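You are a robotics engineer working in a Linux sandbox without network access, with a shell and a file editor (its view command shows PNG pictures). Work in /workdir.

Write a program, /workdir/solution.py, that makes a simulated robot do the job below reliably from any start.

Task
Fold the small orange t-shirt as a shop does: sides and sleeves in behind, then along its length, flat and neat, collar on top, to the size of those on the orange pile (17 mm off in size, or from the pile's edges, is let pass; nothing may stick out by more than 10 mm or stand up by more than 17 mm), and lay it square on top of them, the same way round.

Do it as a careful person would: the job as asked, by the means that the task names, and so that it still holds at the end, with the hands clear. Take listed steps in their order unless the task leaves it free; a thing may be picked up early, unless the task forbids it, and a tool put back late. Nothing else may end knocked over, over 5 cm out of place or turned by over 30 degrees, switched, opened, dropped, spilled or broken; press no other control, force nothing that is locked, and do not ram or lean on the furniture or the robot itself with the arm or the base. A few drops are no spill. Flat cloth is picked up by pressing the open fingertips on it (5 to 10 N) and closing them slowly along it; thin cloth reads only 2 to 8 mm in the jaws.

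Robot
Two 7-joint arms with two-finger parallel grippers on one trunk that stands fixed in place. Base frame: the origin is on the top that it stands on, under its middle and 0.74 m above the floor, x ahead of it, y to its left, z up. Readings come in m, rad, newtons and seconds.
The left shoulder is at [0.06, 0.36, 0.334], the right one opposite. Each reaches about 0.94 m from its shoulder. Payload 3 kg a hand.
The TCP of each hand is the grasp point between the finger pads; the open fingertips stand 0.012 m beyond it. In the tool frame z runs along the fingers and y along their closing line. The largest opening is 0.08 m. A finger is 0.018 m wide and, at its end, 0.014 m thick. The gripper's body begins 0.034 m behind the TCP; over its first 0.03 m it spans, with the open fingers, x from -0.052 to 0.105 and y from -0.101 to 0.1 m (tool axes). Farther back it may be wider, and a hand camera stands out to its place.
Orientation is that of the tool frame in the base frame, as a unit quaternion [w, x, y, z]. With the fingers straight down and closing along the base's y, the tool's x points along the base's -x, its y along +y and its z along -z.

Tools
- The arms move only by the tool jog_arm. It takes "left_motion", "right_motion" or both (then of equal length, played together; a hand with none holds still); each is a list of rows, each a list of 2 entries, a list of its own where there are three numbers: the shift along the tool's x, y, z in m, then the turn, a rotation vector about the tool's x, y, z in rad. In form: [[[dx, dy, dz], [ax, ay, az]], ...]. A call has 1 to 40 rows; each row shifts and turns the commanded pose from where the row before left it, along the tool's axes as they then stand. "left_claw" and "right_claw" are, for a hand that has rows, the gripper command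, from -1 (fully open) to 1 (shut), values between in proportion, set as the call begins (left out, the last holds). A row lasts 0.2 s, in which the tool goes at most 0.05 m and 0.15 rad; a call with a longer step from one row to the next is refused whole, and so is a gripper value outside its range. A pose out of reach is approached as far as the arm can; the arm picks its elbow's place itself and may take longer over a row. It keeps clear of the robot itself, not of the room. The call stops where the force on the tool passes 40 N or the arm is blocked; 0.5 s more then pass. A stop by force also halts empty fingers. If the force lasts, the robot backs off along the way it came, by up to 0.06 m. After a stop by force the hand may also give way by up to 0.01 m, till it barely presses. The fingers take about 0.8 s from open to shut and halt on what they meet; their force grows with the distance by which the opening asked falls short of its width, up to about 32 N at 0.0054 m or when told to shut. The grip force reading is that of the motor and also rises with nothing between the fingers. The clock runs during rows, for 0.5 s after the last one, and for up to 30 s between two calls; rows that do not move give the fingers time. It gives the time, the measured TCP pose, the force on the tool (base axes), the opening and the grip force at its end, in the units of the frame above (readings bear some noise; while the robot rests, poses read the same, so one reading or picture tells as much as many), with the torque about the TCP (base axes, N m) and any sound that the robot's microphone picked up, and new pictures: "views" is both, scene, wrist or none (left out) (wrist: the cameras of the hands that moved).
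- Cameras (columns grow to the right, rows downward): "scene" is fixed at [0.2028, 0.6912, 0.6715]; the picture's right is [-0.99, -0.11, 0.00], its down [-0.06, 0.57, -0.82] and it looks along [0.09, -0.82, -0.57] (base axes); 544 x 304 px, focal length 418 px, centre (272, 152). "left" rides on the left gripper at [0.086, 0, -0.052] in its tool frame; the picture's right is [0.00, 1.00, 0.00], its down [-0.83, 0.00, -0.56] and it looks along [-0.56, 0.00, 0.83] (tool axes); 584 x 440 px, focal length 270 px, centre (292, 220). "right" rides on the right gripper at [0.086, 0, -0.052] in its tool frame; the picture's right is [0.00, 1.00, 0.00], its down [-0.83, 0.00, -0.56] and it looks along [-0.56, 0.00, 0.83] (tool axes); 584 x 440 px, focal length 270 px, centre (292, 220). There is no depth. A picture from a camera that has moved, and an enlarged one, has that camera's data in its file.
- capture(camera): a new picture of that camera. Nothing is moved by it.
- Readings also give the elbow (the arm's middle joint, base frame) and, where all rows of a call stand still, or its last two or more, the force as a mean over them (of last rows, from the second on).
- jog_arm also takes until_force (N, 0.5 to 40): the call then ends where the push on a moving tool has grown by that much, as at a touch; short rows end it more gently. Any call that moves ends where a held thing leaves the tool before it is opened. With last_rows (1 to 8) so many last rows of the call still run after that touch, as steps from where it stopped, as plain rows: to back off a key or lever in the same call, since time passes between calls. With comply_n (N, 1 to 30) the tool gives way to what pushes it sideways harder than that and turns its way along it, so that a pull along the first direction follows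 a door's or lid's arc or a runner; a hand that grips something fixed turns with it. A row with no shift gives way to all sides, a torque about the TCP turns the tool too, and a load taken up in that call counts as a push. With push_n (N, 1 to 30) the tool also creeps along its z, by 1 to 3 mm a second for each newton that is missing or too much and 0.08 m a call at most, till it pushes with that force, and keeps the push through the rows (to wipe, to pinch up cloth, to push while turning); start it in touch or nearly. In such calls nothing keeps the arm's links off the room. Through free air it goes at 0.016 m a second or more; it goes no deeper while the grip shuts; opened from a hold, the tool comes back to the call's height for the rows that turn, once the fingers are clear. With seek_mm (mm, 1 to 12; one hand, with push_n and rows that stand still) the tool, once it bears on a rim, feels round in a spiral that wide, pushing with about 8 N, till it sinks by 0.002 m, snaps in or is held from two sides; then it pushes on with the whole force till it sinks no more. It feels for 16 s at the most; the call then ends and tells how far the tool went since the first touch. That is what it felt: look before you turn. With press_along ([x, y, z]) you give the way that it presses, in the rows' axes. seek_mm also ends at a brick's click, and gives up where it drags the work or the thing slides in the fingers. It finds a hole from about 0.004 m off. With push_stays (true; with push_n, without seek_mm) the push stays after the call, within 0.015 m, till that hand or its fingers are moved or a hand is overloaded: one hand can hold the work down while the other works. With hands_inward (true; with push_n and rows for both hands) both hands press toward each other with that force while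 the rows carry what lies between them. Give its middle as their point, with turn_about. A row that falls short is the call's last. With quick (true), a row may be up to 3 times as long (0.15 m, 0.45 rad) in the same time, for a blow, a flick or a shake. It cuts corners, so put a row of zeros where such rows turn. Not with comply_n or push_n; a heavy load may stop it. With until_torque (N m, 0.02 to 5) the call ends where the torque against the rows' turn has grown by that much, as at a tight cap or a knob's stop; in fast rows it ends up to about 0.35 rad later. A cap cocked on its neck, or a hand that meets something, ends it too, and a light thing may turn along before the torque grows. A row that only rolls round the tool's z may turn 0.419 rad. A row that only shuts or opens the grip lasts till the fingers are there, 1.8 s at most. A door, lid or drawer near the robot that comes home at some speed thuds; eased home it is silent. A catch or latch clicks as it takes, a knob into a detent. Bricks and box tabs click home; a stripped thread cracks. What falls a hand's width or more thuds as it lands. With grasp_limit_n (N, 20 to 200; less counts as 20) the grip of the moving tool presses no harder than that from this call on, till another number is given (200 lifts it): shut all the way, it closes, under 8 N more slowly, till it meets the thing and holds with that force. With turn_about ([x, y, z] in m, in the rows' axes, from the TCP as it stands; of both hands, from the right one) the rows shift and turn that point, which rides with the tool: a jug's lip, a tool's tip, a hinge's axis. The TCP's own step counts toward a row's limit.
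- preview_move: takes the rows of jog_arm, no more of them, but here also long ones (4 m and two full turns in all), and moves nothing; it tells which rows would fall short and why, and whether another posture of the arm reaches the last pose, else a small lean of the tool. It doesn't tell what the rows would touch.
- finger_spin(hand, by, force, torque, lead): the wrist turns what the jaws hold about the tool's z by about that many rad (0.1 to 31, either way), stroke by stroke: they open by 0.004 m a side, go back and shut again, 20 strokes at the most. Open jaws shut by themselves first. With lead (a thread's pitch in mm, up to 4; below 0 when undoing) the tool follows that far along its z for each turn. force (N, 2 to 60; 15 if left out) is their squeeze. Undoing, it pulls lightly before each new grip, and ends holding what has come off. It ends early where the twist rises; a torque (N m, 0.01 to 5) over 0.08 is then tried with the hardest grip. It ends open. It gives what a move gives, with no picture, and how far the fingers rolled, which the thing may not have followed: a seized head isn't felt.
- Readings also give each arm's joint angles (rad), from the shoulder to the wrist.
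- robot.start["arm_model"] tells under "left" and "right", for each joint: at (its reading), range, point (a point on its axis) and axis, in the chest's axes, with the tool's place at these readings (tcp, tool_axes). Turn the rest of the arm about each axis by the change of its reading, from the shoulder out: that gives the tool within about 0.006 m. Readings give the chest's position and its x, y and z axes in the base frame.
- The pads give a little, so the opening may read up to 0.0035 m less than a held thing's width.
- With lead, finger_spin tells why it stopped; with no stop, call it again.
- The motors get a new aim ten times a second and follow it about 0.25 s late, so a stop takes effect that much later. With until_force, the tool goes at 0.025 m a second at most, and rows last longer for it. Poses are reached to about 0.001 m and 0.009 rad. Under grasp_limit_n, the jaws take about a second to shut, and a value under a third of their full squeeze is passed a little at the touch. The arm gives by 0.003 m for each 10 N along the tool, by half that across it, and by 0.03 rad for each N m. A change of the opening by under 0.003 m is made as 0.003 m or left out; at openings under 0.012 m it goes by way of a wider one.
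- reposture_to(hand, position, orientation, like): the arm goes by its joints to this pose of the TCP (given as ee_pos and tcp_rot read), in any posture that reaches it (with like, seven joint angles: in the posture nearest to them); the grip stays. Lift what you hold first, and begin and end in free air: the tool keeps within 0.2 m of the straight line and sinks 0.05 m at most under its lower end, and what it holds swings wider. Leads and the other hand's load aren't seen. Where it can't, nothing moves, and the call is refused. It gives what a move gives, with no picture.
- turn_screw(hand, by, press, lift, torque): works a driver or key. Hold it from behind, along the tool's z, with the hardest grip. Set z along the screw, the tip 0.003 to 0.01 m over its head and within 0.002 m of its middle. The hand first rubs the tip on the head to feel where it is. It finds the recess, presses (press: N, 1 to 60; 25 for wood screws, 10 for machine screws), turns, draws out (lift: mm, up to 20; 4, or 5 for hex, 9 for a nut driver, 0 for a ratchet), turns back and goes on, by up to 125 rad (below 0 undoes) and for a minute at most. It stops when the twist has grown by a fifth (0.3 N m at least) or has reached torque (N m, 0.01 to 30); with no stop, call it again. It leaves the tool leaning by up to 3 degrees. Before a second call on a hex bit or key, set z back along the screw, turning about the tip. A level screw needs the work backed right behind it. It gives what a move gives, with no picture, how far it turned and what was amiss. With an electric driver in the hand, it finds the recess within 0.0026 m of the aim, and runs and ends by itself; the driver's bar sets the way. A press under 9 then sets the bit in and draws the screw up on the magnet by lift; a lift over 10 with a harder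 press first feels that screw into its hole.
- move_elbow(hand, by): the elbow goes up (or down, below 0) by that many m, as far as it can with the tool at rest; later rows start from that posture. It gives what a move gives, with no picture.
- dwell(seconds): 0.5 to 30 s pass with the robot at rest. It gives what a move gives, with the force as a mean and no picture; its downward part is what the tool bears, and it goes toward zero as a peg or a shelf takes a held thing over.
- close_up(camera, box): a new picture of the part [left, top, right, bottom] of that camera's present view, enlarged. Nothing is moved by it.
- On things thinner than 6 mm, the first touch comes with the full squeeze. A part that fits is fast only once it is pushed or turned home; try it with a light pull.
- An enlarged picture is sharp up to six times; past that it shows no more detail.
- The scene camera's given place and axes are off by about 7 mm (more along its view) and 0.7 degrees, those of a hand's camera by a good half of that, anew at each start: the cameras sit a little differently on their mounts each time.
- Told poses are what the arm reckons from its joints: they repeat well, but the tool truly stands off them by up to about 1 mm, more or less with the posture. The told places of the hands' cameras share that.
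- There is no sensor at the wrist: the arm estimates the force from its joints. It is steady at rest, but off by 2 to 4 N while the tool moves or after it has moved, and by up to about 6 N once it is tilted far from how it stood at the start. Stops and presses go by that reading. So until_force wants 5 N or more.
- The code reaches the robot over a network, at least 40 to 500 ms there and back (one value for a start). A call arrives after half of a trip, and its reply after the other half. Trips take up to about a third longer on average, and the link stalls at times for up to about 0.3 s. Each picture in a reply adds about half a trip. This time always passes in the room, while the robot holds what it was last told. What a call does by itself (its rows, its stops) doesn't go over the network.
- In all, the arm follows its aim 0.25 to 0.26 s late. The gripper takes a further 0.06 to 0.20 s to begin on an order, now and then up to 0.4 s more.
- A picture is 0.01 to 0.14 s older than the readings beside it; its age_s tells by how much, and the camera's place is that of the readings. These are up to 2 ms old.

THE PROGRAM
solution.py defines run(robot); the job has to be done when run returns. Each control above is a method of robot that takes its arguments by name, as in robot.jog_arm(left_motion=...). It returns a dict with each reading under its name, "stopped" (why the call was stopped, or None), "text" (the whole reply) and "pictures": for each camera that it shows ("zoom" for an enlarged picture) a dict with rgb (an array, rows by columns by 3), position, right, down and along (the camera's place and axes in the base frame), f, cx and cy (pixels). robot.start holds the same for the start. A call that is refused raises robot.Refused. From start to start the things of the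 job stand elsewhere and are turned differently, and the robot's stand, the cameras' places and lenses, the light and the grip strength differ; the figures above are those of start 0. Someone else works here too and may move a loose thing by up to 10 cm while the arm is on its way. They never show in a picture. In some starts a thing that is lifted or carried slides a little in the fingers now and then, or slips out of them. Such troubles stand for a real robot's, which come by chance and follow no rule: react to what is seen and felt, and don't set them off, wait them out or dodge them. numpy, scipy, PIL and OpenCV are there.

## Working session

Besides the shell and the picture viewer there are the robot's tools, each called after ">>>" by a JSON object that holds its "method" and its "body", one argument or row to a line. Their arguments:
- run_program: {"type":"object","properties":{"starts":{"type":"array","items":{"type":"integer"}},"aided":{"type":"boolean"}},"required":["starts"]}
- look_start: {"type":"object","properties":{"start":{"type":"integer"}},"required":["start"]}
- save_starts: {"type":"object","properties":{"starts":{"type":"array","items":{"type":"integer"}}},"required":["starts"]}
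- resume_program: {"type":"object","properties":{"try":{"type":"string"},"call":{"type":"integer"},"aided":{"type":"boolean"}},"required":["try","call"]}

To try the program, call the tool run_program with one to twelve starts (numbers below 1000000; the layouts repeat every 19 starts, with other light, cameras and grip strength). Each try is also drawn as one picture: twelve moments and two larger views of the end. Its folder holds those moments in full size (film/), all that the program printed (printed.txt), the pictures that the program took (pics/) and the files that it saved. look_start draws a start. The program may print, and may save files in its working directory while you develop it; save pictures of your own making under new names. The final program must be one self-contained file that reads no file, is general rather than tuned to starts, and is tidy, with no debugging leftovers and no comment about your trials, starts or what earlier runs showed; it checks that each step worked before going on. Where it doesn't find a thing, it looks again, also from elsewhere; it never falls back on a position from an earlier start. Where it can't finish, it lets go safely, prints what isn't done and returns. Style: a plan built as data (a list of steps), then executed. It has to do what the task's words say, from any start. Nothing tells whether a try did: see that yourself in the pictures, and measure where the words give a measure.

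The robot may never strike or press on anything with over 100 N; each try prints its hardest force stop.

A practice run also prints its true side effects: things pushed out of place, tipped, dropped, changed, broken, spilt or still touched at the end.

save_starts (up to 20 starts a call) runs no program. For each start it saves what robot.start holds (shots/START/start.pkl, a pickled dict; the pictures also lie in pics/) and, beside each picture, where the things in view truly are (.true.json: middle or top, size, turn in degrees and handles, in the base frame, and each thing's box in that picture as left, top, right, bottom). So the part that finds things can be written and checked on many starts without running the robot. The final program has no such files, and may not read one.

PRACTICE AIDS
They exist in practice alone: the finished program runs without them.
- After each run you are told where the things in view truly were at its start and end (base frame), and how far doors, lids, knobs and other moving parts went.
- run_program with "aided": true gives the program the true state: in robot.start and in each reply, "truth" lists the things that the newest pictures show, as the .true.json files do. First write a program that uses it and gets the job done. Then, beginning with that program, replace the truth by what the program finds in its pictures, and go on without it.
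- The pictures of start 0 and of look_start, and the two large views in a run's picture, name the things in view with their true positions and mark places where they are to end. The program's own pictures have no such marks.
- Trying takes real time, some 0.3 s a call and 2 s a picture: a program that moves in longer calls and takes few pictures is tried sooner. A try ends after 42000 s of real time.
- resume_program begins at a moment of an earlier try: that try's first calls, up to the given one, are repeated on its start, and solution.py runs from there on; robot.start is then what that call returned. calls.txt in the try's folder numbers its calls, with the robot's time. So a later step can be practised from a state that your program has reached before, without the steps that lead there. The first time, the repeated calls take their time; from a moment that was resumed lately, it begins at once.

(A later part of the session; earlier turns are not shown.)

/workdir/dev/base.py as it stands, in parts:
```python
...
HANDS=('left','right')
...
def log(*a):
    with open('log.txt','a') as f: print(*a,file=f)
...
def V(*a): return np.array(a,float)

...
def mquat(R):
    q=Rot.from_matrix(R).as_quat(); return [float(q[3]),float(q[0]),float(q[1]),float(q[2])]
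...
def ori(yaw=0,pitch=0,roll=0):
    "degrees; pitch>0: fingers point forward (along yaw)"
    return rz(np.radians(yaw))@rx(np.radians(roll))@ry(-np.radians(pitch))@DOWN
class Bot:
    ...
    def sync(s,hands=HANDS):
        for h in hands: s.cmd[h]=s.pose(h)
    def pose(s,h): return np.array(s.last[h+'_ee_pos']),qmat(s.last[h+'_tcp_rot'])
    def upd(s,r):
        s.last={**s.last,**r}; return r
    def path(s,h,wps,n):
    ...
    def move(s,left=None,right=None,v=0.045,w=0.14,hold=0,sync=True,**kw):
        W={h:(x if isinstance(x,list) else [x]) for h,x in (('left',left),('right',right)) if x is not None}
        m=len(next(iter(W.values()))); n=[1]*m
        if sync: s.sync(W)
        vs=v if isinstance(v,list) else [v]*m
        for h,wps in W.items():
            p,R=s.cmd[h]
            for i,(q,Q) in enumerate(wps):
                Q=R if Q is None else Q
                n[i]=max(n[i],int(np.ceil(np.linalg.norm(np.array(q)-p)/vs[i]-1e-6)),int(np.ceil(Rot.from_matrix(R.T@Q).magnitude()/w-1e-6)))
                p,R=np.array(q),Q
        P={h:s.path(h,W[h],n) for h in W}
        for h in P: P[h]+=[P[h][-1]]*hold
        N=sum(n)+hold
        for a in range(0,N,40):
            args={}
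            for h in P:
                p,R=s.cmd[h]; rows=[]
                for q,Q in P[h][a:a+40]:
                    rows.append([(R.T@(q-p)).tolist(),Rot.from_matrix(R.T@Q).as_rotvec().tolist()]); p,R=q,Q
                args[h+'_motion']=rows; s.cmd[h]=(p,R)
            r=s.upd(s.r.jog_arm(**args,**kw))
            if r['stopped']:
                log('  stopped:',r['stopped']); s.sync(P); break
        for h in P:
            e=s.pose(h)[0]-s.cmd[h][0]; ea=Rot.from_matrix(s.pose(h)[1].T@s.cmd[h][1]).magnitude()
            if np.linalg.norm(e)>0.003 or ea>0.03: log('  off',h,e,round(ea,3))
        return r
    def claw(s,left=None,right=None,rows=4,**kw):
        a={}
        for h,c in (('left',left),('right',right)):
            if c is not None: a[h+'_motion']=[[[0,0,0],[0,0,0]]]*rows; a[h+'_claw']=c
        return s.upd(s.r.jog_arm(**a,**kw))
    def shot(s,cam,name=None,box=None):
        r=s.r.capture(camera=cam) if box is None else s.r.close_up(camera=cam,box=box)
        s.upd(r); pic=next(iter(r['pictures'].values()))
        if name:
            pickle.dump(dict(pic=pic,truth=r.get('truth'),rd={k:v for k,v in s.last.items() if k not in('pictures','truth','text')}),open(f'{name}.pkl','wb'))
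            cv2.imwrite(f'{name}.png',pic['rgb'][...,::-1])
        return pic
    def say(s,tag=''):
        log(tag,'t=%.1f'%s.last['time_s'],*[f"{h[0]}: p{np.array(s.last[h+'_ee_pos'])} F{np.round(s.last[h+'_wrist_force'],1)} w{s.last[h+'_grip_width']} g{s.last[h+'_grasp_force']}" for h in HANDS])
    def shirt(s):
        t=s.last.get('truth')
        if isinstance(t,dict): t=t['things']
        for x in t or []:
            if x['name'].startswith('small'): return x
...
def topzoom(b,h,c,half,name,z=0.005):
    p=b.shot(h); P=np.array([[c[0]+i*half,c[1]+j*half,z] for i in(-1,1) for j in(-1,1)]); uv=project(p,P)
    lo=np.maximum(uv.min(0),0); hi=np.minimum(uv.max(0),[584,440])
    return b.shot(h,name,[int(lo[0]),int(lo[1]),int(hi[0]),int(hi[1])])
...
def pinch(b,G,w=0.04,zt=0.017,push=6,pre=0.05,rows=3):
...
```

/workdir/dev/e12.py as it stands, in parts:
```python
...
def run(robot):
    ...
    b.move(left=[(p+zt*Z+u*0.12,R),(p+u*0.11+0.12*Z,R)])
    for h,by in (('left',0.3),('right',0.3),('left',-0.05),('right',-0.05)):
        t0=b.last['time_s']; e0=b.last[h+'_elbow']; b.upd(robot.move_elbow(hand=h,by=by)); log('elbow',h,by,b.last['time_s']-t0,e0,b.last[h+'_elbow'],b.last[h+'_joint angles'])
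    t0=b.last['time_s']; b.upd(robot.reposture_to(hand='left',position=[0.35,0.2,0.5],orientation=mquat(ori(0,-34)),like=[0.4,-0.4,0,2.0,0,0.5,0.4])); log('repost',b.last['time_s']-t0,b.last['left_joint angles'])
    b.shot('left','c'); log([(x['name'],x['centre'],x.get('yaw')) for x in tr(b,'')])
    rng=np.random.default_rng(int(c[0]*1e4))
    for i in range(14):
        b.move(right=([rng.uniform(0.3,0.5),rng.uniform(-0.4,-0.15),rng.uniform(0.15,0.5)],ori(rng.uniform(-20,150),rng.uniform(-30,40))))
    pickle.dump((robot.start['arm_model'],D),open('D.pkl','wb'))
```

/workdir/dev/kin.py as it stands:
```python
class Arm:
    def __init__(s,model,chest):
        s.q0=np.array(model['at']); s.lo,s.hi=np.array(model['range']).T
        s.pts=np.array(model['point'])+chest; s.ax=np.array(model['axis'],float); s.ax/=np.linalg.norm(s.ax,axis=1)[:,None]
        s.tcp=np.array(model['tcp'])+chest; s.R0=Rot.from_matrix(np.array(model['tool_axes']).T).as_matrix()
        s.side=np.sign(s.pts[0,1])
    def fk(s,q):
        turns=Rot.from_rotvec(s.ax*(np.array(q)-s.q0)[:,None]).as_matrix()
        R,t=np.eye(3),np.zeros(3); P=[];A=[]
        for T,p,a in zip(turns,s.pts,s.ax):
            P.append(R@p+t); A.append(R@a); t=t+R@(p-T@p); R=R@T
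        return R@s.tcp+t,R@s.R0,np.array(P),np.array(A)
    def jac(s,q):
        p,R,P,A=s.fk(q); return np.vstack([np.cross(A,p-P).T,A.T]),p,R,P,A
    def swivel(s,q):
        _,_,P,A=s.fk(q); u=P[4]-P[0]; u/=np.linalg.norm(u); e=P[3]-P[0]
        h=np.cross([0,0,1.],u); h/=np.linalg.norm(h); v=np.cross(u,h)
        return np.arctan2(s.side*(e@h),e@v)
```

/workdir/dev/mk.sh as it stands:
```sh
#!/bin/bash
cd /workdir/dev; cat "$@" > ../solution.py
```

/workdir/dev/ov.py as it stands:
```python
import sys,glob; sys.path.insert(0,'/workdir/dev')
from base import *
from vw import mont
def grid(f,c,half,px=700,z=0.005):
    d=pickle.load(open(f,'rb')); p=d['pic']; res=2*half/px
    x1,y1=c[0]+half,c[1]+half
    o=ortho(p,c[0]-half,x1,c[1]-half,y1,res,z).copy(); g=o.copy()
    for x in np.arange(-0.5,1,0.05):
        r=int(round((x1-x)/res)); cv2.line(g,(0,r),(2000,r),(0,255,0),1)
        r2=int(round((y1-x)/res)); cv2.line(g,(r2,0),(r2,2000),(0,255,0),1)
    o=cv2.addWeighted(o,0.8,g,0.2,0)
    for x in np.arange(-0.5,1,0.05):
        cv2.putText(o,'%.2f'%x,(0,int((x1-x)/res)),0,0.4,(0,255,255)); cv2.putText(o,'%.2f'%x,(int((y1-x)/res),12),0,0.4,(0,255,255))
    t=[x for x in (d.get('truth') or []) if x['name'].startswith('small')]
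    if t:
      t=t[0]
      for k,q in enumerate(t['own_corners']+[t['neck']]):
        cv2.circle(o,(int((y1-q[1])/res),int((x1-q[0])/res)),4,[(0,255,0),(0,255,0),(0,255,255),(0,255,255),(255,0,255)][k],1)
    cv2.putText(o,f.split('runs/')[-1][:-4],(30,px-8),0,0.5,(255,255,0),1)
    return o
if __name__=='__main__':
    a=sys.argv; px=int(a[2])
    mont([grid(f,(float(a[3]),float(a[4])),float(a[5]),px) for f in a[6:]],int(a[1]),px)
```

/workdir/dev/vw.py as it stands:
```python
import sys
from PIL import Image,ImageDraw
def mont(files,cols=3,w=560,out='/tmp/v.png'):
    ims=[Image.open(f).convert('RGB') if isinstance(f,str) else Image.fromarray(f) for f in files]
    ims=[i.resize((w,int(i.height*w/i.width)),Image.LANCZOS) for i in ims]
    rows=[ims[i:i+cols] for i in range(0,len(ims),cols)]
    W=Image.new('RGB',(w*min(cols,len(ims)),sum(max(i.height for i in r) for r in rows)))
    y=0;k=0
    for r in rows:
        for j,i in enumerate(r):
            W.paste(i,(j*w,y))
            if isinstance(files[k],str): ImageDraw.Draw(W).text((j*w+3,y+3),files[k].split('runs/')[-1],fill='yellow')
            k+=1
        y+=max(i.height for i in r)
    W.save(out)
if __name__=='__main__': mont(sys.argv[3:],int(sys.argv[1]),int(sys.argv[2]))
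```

View /tmp/v.png

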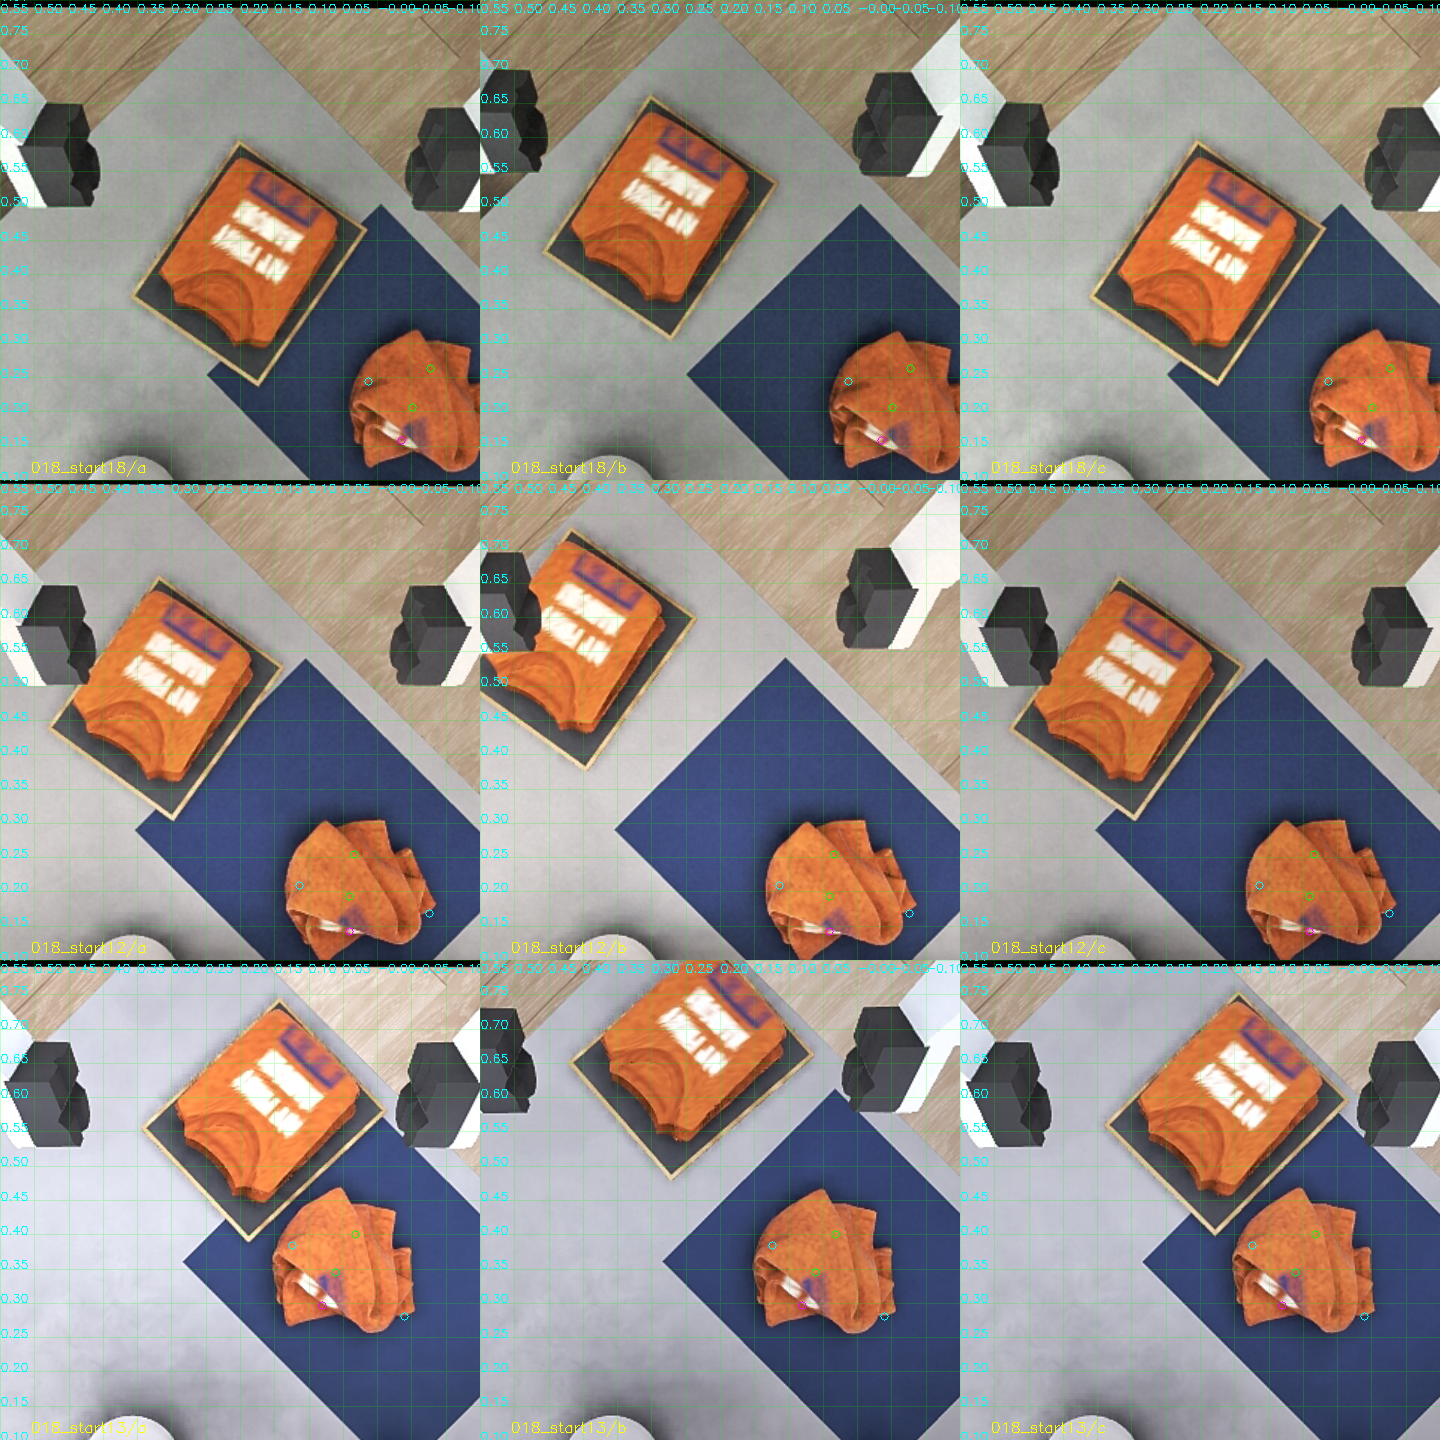

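```bash
cd /workdir; cat > dev/fitq.py <<'EOF'
import sys; sys.path.insert(0,'/workdir/dev')
from base import *
exec(open('/workdir/dev/kin.py').read())
def follow(arm,q,rows,W=np.ones(7)):
    q=np.array(q); p,R,_,_=arm.fk(q)
    for d,a in rows:
        p=p+R@np.array(d); R=R@Rot.from_rotvec(a).as_matrix()
        for i in range(4):
            J,p1,R1,_,_=arm.jac(q); e=np.r_[p-p1,Rot.from_matrix(R@R1.T).as_rotvec()]
            q=q+W*(J.T@np.linalg.solve((J*W)@J.T+1e-5*np.eye(6),e))
    return q
for k in (18,12):
    M,D=pickle.load(open(f'/workdir/runs/018_start{k}/D.pkl','rb'))
    A={h:Arm(M[h],V(0,0,0.3341)) for h in HANDS}
    for q0,kw,q1,dt,txt in D:
        for h in HANDS:
            if h+'_motion' in kw and len(kw[h+'_motion'])>4:
                q=follow(A[h],q0[h],kw[h+'_motion'])
                print(h[0],len(kw[h+'_motion']),'%.1f'%dt,'sw0 %.0f real %.0f pinv %.0f'%tuple(np.degrees([A[h].swivel(x) for x in (q0[h],q1[h],q)])),np.round(q1[h],2),np.round(np.array(q1[h])-q,2))
EOF
python dev/fitq.py
```

```text
l 9 2.5 sw0 2 real -2 pinv -2 [ 0.27 -0.34  0.07  1.97  0.23  2.06  0.38] [-0. -0.  0. -0. -0.  0.  0.]
r 9 2.5 sw0 0 real 1 pinv 1 [ 0.06 -0.62 -0.03  2.74 -0.02  1.02 -0.48] [ 0.  0. -0. -0. -0.  0.  0.]
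l 11 3.8 sw0 -2 real 4 pinv 7 [ 0.51  0.33  0.18  2.68 -0.41  0.15  2.06] [ 0.22 -0.03 -0.16  0.03  0.29 -0.05 -0.22]
l 6 2.9 sw0 3 real 1 pinv 3 [ 0.52  0.37  0.04  2.7  -0.23  0.08  1.77] [ 0.13 -0.01 -0.07  0.02  0.24 -0.02 -0.17]
l 6 2.4 sw0 1 real 1 pinv 1 [ 0.36  0.38  0.04  2.68 -0.24  0.08  1.62] [ 0.02 -0.   -0.01  0.    0.01 -0.    0.  ]
l 13 3.3 sw0 1 real 1 pinv 0 [ 0.27 -0.24 -0.05  1.87  0.14  2.08  0.26] [ 0.04 -0.   -0.04  0.   -0.   -0.01  0.  ]
l 24 5.9 sw0 1 real -1 pinv -1 [-0.06  0.47 -0.02  2.37  0.03  0.31 -2.27] [-0.   -0.    0.    0.   -0.01  0.    0.01]
l 11 3.1 sw0 -1 real -0 pinv -0 [ 0.16  0.42 -0.    2.58  0.02  0.14 -2.02] [-0.02 -0.    0.01  0.   -0.02 -0.01  0.02]
r 6 2.4 sw0 38 real 31 pinv 32 [ 1.12 -0.75 -0.56  2.42 -0.55  1.67 -0.53] [-0.01  0.    0.01  0.01  0.   -0.01 -0.01]
r 8 2.4 sw0 31 real 68 pinv 66 [ 1.27 -1.15 -1.34  2.44 -0.69  1.35 -1.51] [ 0.01 -0.02 -0.01 -0.01 -0.01  0.02  0.01]
r 7 2.1 sw0 68 real 26 pinv 27 [ 1.35 -0.62 -0.69  2.55 -0.58  1.42 -0.44] [ 0.    0.01  0.    0.   -0.   -0.    0.01]
r 8 2.4 sw0 25 real 24 pinv 24 [ 1.39 -0.44 -1.09  2.49 -0.51  0.98 -0.28] [-0.01  0.    0.    0.    0.   -0.   -0.  ]
r 5 1.8 sw0 24 real 27 pinv 27 [ 1.23 -0.49 -1.26  2.8  -0.72  0.17 -0.12] [-0.    0.   -0.    0.   -0.   -0.01  0.  ]
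r 5 1.8 sw0 32 real 86 pinv 97 [ 0.64 -1.63 -0.83  2.93 -0.35  1.28 -0.81] [-0.12  0.13  0.05  0.01  0.15 -0.07 -0.15]
r 12 3.1 sw0 86 real 27 pinv 31 [ 1.28 -0.72 -0.51  2.44 -0.78  1.39 -1.48] [-0.08  0.04  0.06 -0.    0.04 -0.04 -0.04]
r 17 4.2 sw0 27 real 21 pinv 21 [ 0.66 -0.58 -0.68  2.96 -0.46  1.01  0.18] [-0.01  0.01  0.01  0.    0.01 -0.02 -0.01]
r 11 3.0 sw0 21 real 21 pinv 21 [ 0.81 -0.56 -0.71  2.86 -1.    1.02 -0.9 ] [-0.01 -0.    0.   -0.    0.01 -0.   -0.01]
r 7 2.3 sw0 21 real 39 pinv 39 [ 1.31 -0.81 -0.76  2.5  -0.19  1.17 -1.2 ] [ 0.01 -0.01 -0.01  0.   -0.02  0.    0.01]
r 12 3.2 sw0 39 real 16 pinv 16 [ 0.81 -0.42 -0.58  2.32 -0.24  1.39 -0.  ] [ 0.01 -0.   -0.01  0.    0.01  0.   -0.  ]
r 6 2.0 sw0 16 real 22 pinv 22 [ 0.93 -0.58 -0.65  2.62 -0.41  1.05 -0.56] [-0.   -0.    0.    0.   -0.   -0.01  0.  ]
l 8 2.5 sw0 -0 real -10 pinv -11 [-0.07 -0.37  0.35  1.97  0.27  2.09  0.29] [ 0.02 -0.   -0.01  0.   -0.01 -0.    0.01]
r 8 2.5 sw0 0 real 12 pinv 11 [ 0.31 -0.65 -0.28  2.75 -0.2   1.03 -0.33] [ 0.01 -0.   -0.01  0.   -0.01  0.    0.01]
l 11 4.3 sw0 -10 real -2 pinv 16 [ 0.48  0.31 -0.12  2.71 -0.76  0.13  2.06] [ 0.91 -0.12 -0.82  0.08  0.55 -0.28 -0.37]
l 6 2.7 sw0 -5 real -7 pinv -5 [ 0.51  0.4  -0.28  2.67 -0.54  0.04  1.73] [ 0.12  0.   -0.08  0.02  0.22 -0.03 -0.17]
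l 6 2.4 sw0 -7 real -5 pinv -5 [ 0.31  0.42 -0.22  2.61 -0.52  0.06  1.57] [-0.   -0.    0.    0.    0.01  0.   -0.01]
l 13 3.5 sw0 -5 real 4 pinv 3 [ 0.46 -0.26 -0.2   1.89  0.12  2.07  0.31] [ 0.08 -0.03 -0.07  0.02 -0.01 -0.01  0.02]
l 26 6.4 sw0 4 real -3 pinv -3 [-0.21  0.67 -0.07  1.93  0.22  0.67 -2.65] [-0.01  0.    0.01 -0.01 -0.01  0.    0.  ]
l 11 3.0 sw0 -3 real 0 pinv -0 [-0.11  0.52  0.    2.29  0.24  0.43 -2.53] [-0.02 -0.    0.01  0.   -0.02 -0.    0.02]
r 8 2.8 sw0 40 real 19 pinv 19 [ 1.4  -0.38 -0.7   2.02 -0.51  1.68 -0.8 ] [-0.02  0.    0.01  0.    0.01 -0.01 -0.01]
r 8 2.4 sw0 19 real 66 pinv 65 [ 1.28 -1.05 -0.93  2.25 -0.3   1.25 -0.9 ] [ 0.01 -0.02 -0.   -0.   -0.02  0.01  0.02]
r 8 2.3 sw0 66 real 11 pinv 12 [ 1.33 -0.23 -0.84  2.15 -0.3   1.43 -0.33] [-0.03  0.01  0.03  0.    0.   -0.    0.  ]
r 6 2.0 sw0 11 real 44 pinv 43 [ 1.26 -0.95 -0.66  2.6  -0.55  1.42 -0.67] [ 0.01 -0.01 -0.01  0.   -0.01  0.   -0.  ]
r 6 2.1 sw0 44 real 70 pinv 70 [ 1.49 -1.12 -1.13  2.23 -0.51  1.56 -1.45] [ 0.01 -0.01 -0.   -0.   -0.    0.01  0.  ]
r 5 2.0 sw0 70 real 69 pinv 69 [ 1.25 -1.21 -1.38  2.68 -1.04  1.35 -1.72] [-0.    0.    0.    0.   -0.01 -0.01  0.  ]
r 15 3.9 sw0 69 real 44 pinv 45 [ 0.84 -0.98 -0.6   2.57 -0.5   1.37  0.09] [ 0.    0.01 -0.   -0.01  0.    0.    0.  ]
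r 5 1.7 sw0 44 real 14 pinv 14 [ 1.03 -0.28 -1.01  2.62 -0.22  1.    0.32] [-0.01  0.01  0.01 -0.    0.01  0.01 -0.01]
r 16 4.0 sw0 14 real 47 pinv 47 [ 1.33 -0.83 -1.47  2.77 -0.68  0.84 -1.52] [-0.   -0.   -0.    0.   -0.01 -0.   -0.  ]
r 5 2.6 sw0 47 real 45 pinv 44 [ 1.48 -0.78 -1.03  2.33 -0.5   1.32 -1.47] [ 0.01 -0.01 -0.01 -0.   -0.01  0.01  0.01]
r 18 5.1 sw0 45 real 18 pinv 18 [ 0.78 -0.56 -0.49  2.56 -0.37  1.02  0.7 ] [-0.   -0.    0.    0.   -0.    0.    0.01]
r 13 3.5 sw0 18 real 78 pinv 78 [ 0.84 -1.46 -1.08  2.94 -0.57  1.2  -1.02] [-0.    0.01  0.    0.    0.   -0.01 -0.01]
r 7 2.9 sw0 78 real 30 pinv 29 [ 1.12 -0.8  -0.6   2.74 -0.61  1.41 -0.5 ] [ 0.   -0.01 -0.01 -0.   -0.    0.01  0.  ]
r 10 3.0 sw0 30 real 56 pinv 56 [ 1.61 -0.95 -1.17  2.38 -0.49  1.39 -1.68] [ 0. -0. -0. -0. -0.  0.  0.]
```

```bash
cd /workdir; cat >> dev/kin.py <<'EOF'
    def solve(s,p,R,swivel=0.25):
        d=np.array(p)-s.pts[0]; az=np.arctan2(d[1],d[0]); best=None
        for q7 in (-2.6,-0.8,1.0):
            q=np.array([-az,0.2,0,2.2,0,0.6,q7])
            for i in range(60):
                J,p1,R1,_,_=s.jac(q); sw=s.swivel(q)
                g=np.array([(s.swivel(q+1e-4*e)-sw)/1e-4 for e in np.eye(7)])
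                e=np.r_[p-p1,Rot.from_matrix(R@R1.T).as_rotvec(),0.05*(swivel-sw)]
                K=np.vstack([J,0.05*g]); dq=K.T@np.linalg.solve(K@K.T+1e-5*np.eye(7),e)
                q=np.clip(q+dq*min(1,0.4/np.abs(dq).max()),s.lo+0.05,s.hi-0.05)
                if np.abs(dq).max()<1e-3: break
            err=np.linalg.norm(e[:3])+0.2*np.linalg.norm(e[3:])
            if best is None or err<best[0]: best=(err,q)
            if err<1e-3: break
        return best[1] if best[0]<0.004 else None
def repost(b,h,p,R,sw=0.25):
    q=b.arm[h].solve(V(*p),R,sw); t0=b.last['time_s']
    b.upd(b.r.reposture_to(hand=h,position=[float(x) for x in p],orientation=mquat(R),like=q.tolist())); b.sync([h])
    log('  repost',h,'%.1f s'%(b.last['time_s']-t0),np.round(b.last[h+'_joint angles']-q,2))
EOF
python - <<'EOF'
import pickle,json
s=pickle.load(open('/workdir/shots/5/start.pkl','rb'))
open('/workdir/dev/am.py','w').write('AM='+repr(json.loads(json.dumps(s['arm_model'])))+'\n')
EOF
cat > dev/e13.py <<'EOF'
def U(deg): return V(np.cos(np.radians(deg)),np.sin(np.radians(deg)),0)
O=V(0.647,0.133,0); A=U(202); Lt=U(112)
def P(al,la,z=0): return O+al*A+la*Lt+V(0,0,z)
def tilt(axis,deg,R): return Rot.from_rotvec(np.array(axis)*np.radians(deg)).as_matrix()@R
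Z=V(0,0,1)
def run(robot):
    b=Bot(robot); t=time.time(); b.arm={h:Arm(AM[h],V(0,0,0.3341)) for h in HANDS}
    R=ori(-68,0)
    repost(b,'right',[0.5,-0.3,0.2],ori(90,70)); repost(b,'left',P(0,0,0.15),R); b.claw(right=-1,rows=1)
    pinch(b,{'left':(P(0.008,0.0,0.0),R)},w=0.046)
    W=[]; n=8; r=0.152
    for k in range(1,n+1):
        th=np.pi*k/n
        W.append((P(0.16-r*np.cos(th),0,0.014+0.8*r*np.sin(th)+0.035*k/n),tilt(np.cross(Z,A),25*k/n,R)))
    b.move(left=W[:4],v=0.03); b.shot('right','m1'); b.move(left=W[4:],v=0.03); b.say('folded'); b.shot('right','m2')
    b.move(left=(b.pose('left')[0],None),left_claw=0.4,hold=1); b.say('open')
    l=b.pose('left')[0]
    b.move(left=[(l+0.025*A,None),(l+0.025*A+0.08*Z,None)])
    b.move(left=(P(0.2,0,0.3),ori(-68,-34)),left_claw=-1)
    topzoom(b,'left',P(0.27,0),0.18,'top1'); b.say('looked'); log(b.shirt())
    b.move(left=(P(0.165,0,0.12),R))
    pinch(b,{'left':(P(0.168,0,0.004),R)},w=0.056)
    b.shot('left','pin')
    b.move(left=[(P(0.2,0,0.1),None),(P(0.34,0,0.25),None),(P(0.34,0,0.33),None)],v=0.03); b.say('lifted')
    b.shot('right','hang1'); b.shot('scene','s2')
    C=V(0.731,0.302,0.048); u=U(155); R1=ori(65,0)
    b.move(left=(C+0.125*u+0.27*Z,R1),right=([0.62,-0.05,0.2],ori(75,75)),v=0.03,hold=3); b.shot('right','hang2'); b.shot('scene','s3')
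    b.move(left=[(C+0.125*u+0.225*Z,R1),(C+0.03*u+0.155*Z,tilt(np.cross(Z,-u),10,R1))],v=0.02); b.shot('right','lay1')
    b.move(left=[(C-0.05*u+0.085*Z,tilt(np.cross(Z,-u),20,R1)),(C-0.10*u+0.035*Z,tilt(np.cross(Z,-u),30,R1))],v=0.02); b.shot('right','lay2'); b.say('laid')
    b.move(left=(b.pose('left')[0],None),left_claw=0.2,hold=1)
    l=b.pose('left')[0]
    b.move(left=[(l-0.03*u+0.01*Z,None),(l-0.04*u+0.1*Z,None)])
    b.move(left=(C+0.28*Z+0.05*U(45),ori(45,-34)),left_claw=-1)
    topzoom(b,'left',C,0.18,'top2',z=0.05); b.shot('right','end'); log(b.shirt()); log(time.time()-t)
EOF
python - <<'EOF'
s=open('/workdir/dev/base.py').read()
s=s.replace("log('  off',h,e,round(ea,3))","log('  off',h,e,round(ea,3),[l for l in r['text'].split('\\n') if 'reach' in l or 'near' in l])")
open('/workdir/dev/base.py','w').write(s)
for f in ('base','kin','am','e13'): exec(open(f'/workdir/dev/{f}.py').read())
a={h:Arm(AM[h],V(0,0,0.3341)) for h in HANDS}
t=time.time(); print(a['right'].solve(V(0.5,-0.3,0.2),ori(90,70)),a['left'].solve(P(0,0,0.15),ori(-68,0)),a['right'].solve(V(0.62,-0.05,0.2),ori(75,75)),time.time()-t)
EOF
dev/mk.sh base.py kin.py am.py e13.py
```

```text
[-1.1873  0.3118  0.9383  2.4274  1.0098  1.2097 -2.5249] [-0.1034  0.5332  0.5077  1.8991 -0.3524  0.798  -0.5921] [-0.216   0.4773  0.5689  2.1111  1.7821  0.8395 -2.5997] 0.018519163131713867
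```

>>> {"method": "resume_program", "body": {
  "try": "015_start5",
  "call": 73,
  "aided": true
}}

```text
start 5: the program ran to its end; ended at 202 s after 36 calls; force stops 0; side effects: none; picture: runs/019_start5/film.png
truly, at the start (base frame, m): small orange t-shirt middle [0.418, 0.038, 0.022], its own corners (two of the hem, then the upper outer ends) [[0.462, 0.005, 0.003], [0.411, 0.039, 0.002], [0.456, 0.097, 0.001], [0.337, -0.055, 0.002]], the middle of its top edge [0.365, 0.062, 0.002], 22% lying open; folded orange t-shirt middle [0.731, 0.302, 0.037], turned 65.0 degrees; folded orange t-shirt middle [0.719, 0.302, 0.016], turned 63.0 degrees; shirt board middle [0.725, 0.3, 0.003], turned 64.0 degrees
truly, at the end (base frame, m): small orange t-shirt middle [0.71, 0.309, 0.067], its own corners (two of the hem, then the upper outer ends) [[0.677, 0.253, 0.052], [0.711, 0.303, 0.071], [0.682, 0.381, 0.049], [0.671, 0.319, 0.073]], the middle of its top edge [0.581, 0.358, 0.034], 28% lying open; folded orange t-shirt middle [0.731, 0.302, 0.037], turned 65.0 degrees; folded orange t-shirt middle [0.719, 0.302, 0.016], turned 63.0 degrees; shirt board middle [0.725, 0.3, 0.003], turned 64.0 degrees
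```

```bash
cd /workdir; cat runs/019_start5/log.txt; cd runs/019_start5; python ../../dev/vw.py 4 480 m1.png m2.png top1.png pin.png hang1.png s2.png hang2.png s3.png lay1.png lay2.png top2.png end.png
```

```text
  repost right 3.4 s [ 0.03 -0.01 -0.03 -0.    0.01  0.01 -0.  ]
  repost left 3.7 s [ 0. -0. -0.  0.  0. -0. -0.]
  at t=150.5 l: p[0.6391 0.1303 0.0174] F[ 0.1 -1.1  0.6] w0.0462 g0.1 r: p[ 0.5002 -0.2999  0.2   ] F[-0.8 -2.1 -2. ] w0.0799 g0.2
  pushed t=151.8 l: p[0.6393 0.1303 0.0146] F[ 0.8 -0.4  4.5] w0.0462 g0.1 r: p[ 0.5002 -0.3     0.2001] F[-0.7 -2.  -2. ] w0.0799 g0.0
  shut t=158.0 l: p[0.6395 0.1301 0.0147] F[ 0.9 -2.1  6.2] w0.0044 g4.5 r: p[ 0.5002 -0.3     0.2001] F[-0.8 -2.2 -2.3] w0.0799 g0.1
folded t=163.6 l: p[0.358  0.0169 0.0486] F[-1.  -0.9  1.2] w0.0044 g3.6 r: p[ 0.5002 -0.3     0.2001] F[-1.1 -2.2 -2.1] w0.0799 g0.0
open t=165.9 l: p[0.3581 0.017  0.0484] F[-1.  -1.   1.1] w0.0244 g0.0 r: p[ 0.5002 -0.3     0.2   ] F[-0.7 -2.  -2.2] w0.0799 g0.0
looked t=169.4 l: p[0.4614 0.058  0.3002] F[-0.4 -1.8  1.2] w0.0799 g0.1 r: p[ 0.5003 -0.3001  0.2   ] F[-0.4 -2.1 -1.6] w0.0799 g0.0
{'name': 'small orange t-shirt', 'centre': [0.409, 0.029, 0.018], 'corners': [[0.531, -0.017, 0.025], [0.466, 0.144, 0.025], [0.282, 0.065, 0.017], [0.312, -0.092, 0.02]], 'top_z': 0.068, 'own_corners': [[0.405, 0.081, 0.021], [0.406, 0.034, 0.02], [0.361, -0.053, 0.027], [0.375, 0.033, 0.007]], 'lies_open': 0.28, 'neck': [0.291, -0.045, 0.003]}
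  at t=174.1 l: p[0.4909 0.07   0.0204] F[ 0.4 -0.4  2.4] w0.0559 g0.0 r: p[ 0.5003 -0.3002  0.2   ] F[-0.6 -2.1 -1.6] w0.0799 g0.1
  pushed t=175.3 l: p[0.491  0.0702 0.0192] F[ 0.3 -0.6  3.2] w0.0559 g0.0 r: p[ 0.5003 -0.3002  0.2   ] F[-0.5 -1.9 -1.8] w0.0799 g0.1
  shut t=177.6 l: p[0.4909 0.0703 0.0183] F[-0.6 -0.3  5.8] w0.0044 g31.4 r: p[ 0.5003 -0.3002  0.2001] F[-0.3 -1.9 -1.9] w0.0799 g0.1
lifted t=181.7 l: p[0.332  0.0051 0.328 ] F[ 0.7  0.  -0.6] w0.0044 g30.5 r: p[ 0.5003 -0.3001  0.2001] F[-0.6 -2.1 -1.4] w0.0799 g0.1
  off left [-0.039   0.0178  0.041 ] 0.144 ['left hand out of reach, approached as far as the arm can: row 7 (row 7: the arm is stretched; short by 0.006 m and 0.017 rad)']
laid t=194.6 l: p[0.7826 0.2775 0.124 ] F[ 1.5 -0.8  0. ] w0.0041 g31.0 r: p[ 0.6205 -0.0504  0.1999] F[-1.4 -1.2 -3.4] w0.0799 g0.0
  off left [-0.0364  0.0166 -0.0994] 0.007 ['left hand out of reach, approached as far as the arm can: row 1 (row 1: the arm is stretched; short by 0.031 m and 0.0 rad)']
  off left [ 0.0045 -0.0179 -0.0626] 0.223 ['left hand out of reach, approached as far as the arm can: row 5 (row 5: the arm is stretched; short by 0.03 m and 0.105 rad)']
{'name': 'small orange t-shirt', 'centre': [0.71, 0.309, 0.067], 'corners': [[0.773, 0.196, 0.086], [0.842, 0.343, 0.057], [0.601, 0.412, 0.013], [0.584, 0.285, 0.047]], 'top_z': 0.116, 'own_corners': [[0.677, 0.253, 0.052], [0.711, 0.303, 0.071], [0.682, 0.381, 0.049], [0.671, 0.319, 0.073]], 'lies_open': 0.28, 'neck': [0.581, 0.358, 0.034]}
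408.16674613952637
```

View /tmp/v.png

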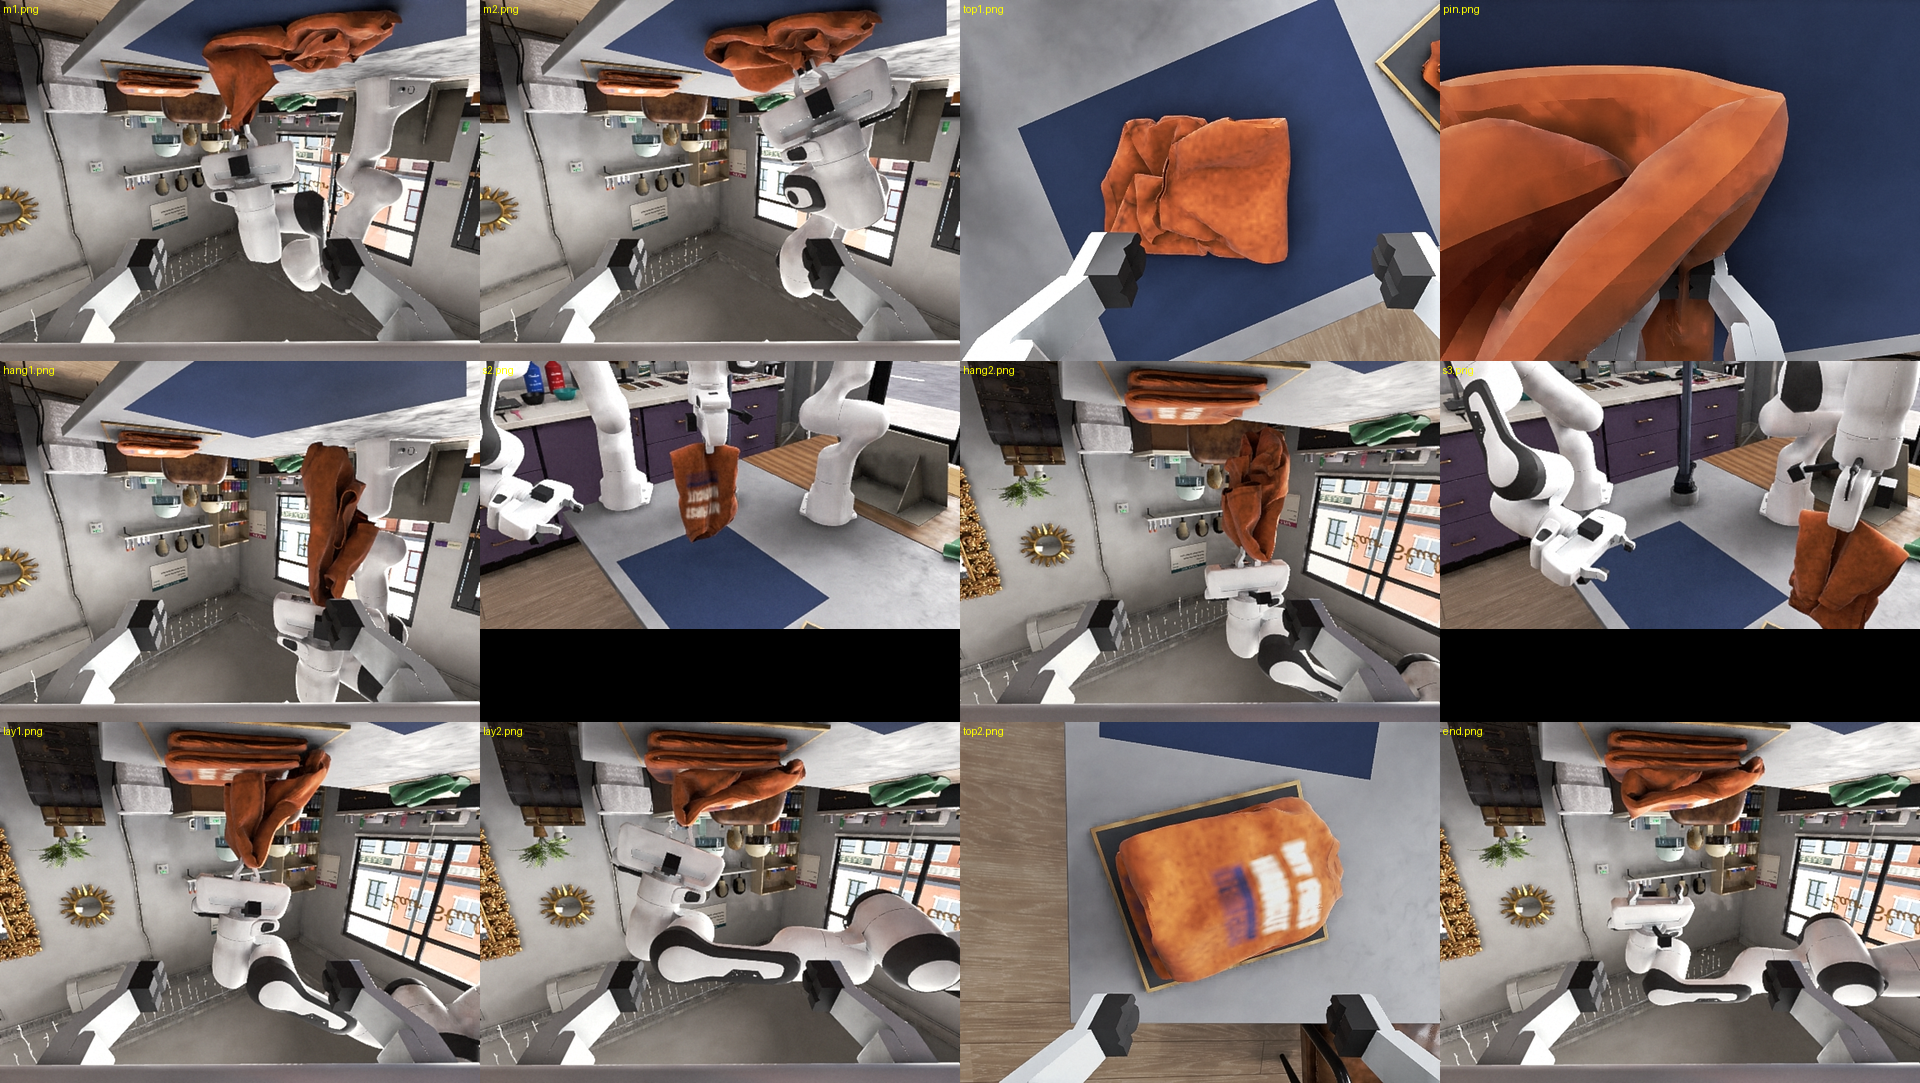

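```bash
cd /workdir; python - <<'EOF'
import sys; sys.path.insert(0,'/workdir/dev')
from base import *
from vw import mont
from ov import grid
d='/workdir/runs/019_start5/'
def c(n,x0,y0,x1,y1): return cv2.imread(d+n+'.png')[y0:y1,x0:x1,::-1][::-1,::-1].copy()
mont([c('m1',220,0,500,190),c('m2',220,0,500,190),c('hang2',160,10,440,260),c('lay1',180,0,440,200),c('end',180,0,440,200),grid(d+'top2.pkl',(0.7,0.31),0.18,600,0.07)],3,560)
EOF
```

```text
(no output)
```

View /tmp/v.png

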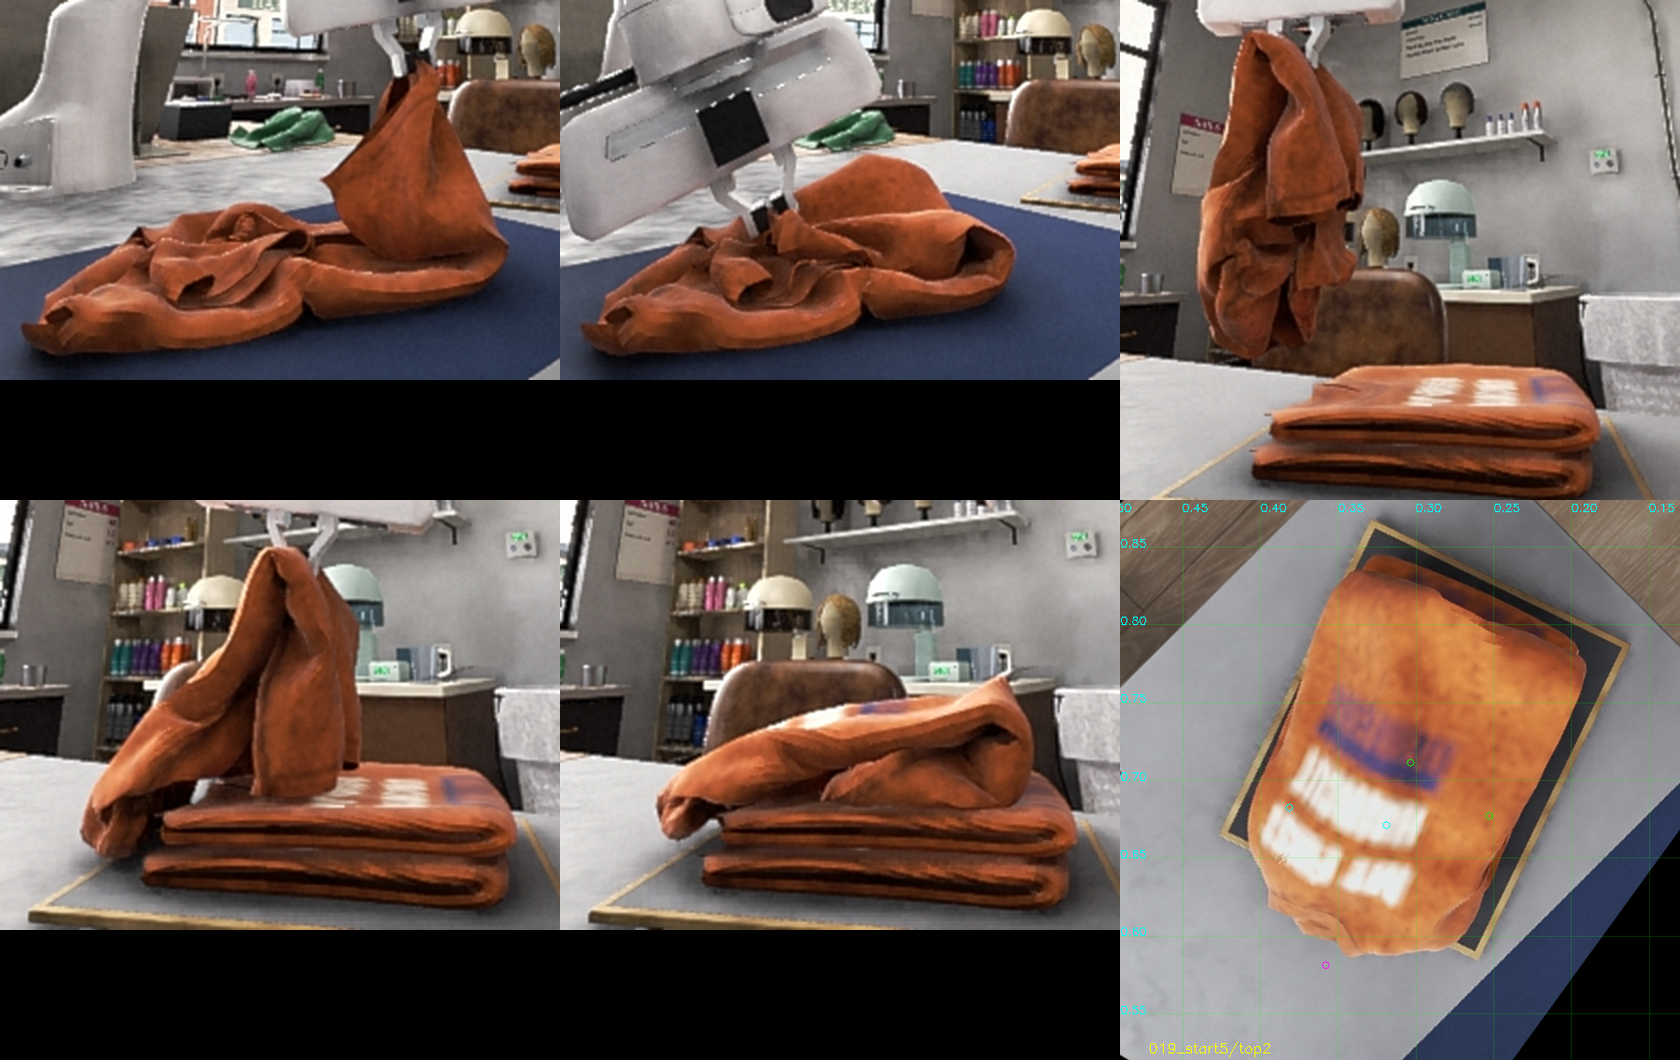

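```bash
cd /workdir; cat > dev/e14.py <<'EOF'
def U(deg): return V(np.cos(np.radians(deg)),np.sin(np.radians(deg)),0)
O=V(0.647,0.133,0); A=U(202); Lt=U(112)
def P(al,la,z=0): return O+al*A+la*Lt+V(0,0,z)
def tilt(axis,deg,R): return Rot.from_rotvec(np.array(axis)*np.radians(deg)).as_matrix()@R
Z=V(0,0,1)
def side(b,n):
    b.shot('right',n,[150,20,440,240]); s=b.shirt(); log(n,s and s['top_z'])
def run(robot):
    b=Bot(robot); t=time.time(); b.arm={h:Arm(AM[h],V(0,0,0.3341)) for h in HANDS}
    R=ori(-68,0)
    repost(b,'right',P(0.17,-0.24,0.09),ori(112,80)); repost(b,'left',P(0.1,-0.07,0.15),R); b.claw(right=-1,left=-1,rows=1)
    side(b,'a0')
    b.move(left=(P(0.1,-0.072,0.022),R)); b.move(left=(P(0.1,-0.072,0.014),R),push_n=15,hold=4); b.say('press'); side(b,'a1')
    b.move(left=(P(0.1,-0.072,0.1),R),hold=2); side(b,'a2')
    pinch(b,{'left':(P(0.008,0.0,0.0),R)},w=0.046)
    W=[]; n=8; r=0.156
    for k in range(1,n+1):
        th=np.pi*k/n
        W.append((P(0.164-r*np.cos(th),0,0.014+0.7*r*np.sin(th)+0.035*k/n),tilt(np.cross(Z,A),20*k/n,R)))
    b.move(left=W,v=0.04); b.say('folded')
    b.move(left=(b.pose('left')[0],None),left_claw=0.4,hold=1); b.say('open')
    l=b.pose('left')[0]
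    b.move(left=[(l+0.025*A,None),(l+0.025*A+0.08*Z,None)])
    R2=ori(22,0)
    b.move(left=(P(0.17,-0.035,0.12),R2),left_claw=-1); side(b,'b0')
    b.move(left=(P(0.17,-0.035,0.028),R2),v=0.03); b.move(left=(P(0.17,-0.035,0.024),R2),push_n=15,hold=4); b.say('press'); side(b,'b1')
    b.move(left=[(P(0.17,-0.035,0.09),R2),(P(0.17,0.035,0.09),R2)]); side(b,'b2')
    b.move(left=(P(0.17,0.035,0.028),R2),v=0.03); b.move(left=(P(0.17,0.035,0.024),R2),push_n=15,hold=4); b.say('press')
    b.move(left=(P(0.17,0.035,0.12),R2),hold=3); side(b,'b3')
    b.upd(robot.dwell(seconds=3)); side(b,'b4')
    b.move(left=(P(0.2,0,0.3),ori(22,-34)))
    topzoom(b,'left',P(0.27,0),0.18,'top1'); log(b.shirt()); log(time.time()-t)
EOF
dev/mk.sh base.py kin.py am.py e14.py
```

```text
(no output)
```

>>> {"method": "resume_program", "body": {
  "try": "015_start5",
  "call": 73,
  "aided": true
}}

```text
start 5: the program ran to its end; ended at 192 s after 31 calls; force stops 0; side effects: none; picture: runs/020_start5/film.png
truly, at the start (base frame, m): small orange t-shirt middle [0.418, 0.038, 0.022], its own corners (two of the hem, then the upper outer ends) [[0.462, 0.005, 0.003], [0.411, 0.039, 0.002], [0.456, 0.097, 0.001], [0.337, -0.055, 0.002]], the middle of its top edge [0.365, 0.062, 0.002], 22% lying open; folded orange t-shirt middle [0.731, 0.302, 0.037], turned 65.0 degrees; folded orange t-shirt middle [0.719, 0.302, 0.016], turned 63.0 degrees; shirt board middle [0.725, 0.3, 0.003], turned 64.0 degrees
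truly, at the end (base frame, m): small orange t-shirt middle [0.403, 0.026, 0.017], its own corners (two of the hem, then the upper outer ends) [[0.389, 0.105, 0.02], [0.335, -0.01, 0.035], [0.361, -0.052, 0.028], [0.375, 0.034, 0.007]], the middle of its top edge [0.291, -0.044, 0.003], 27% lying open; folded orange t-shirt middle [0.731, 0.302, 0.037], turned 65.0 degrees
```

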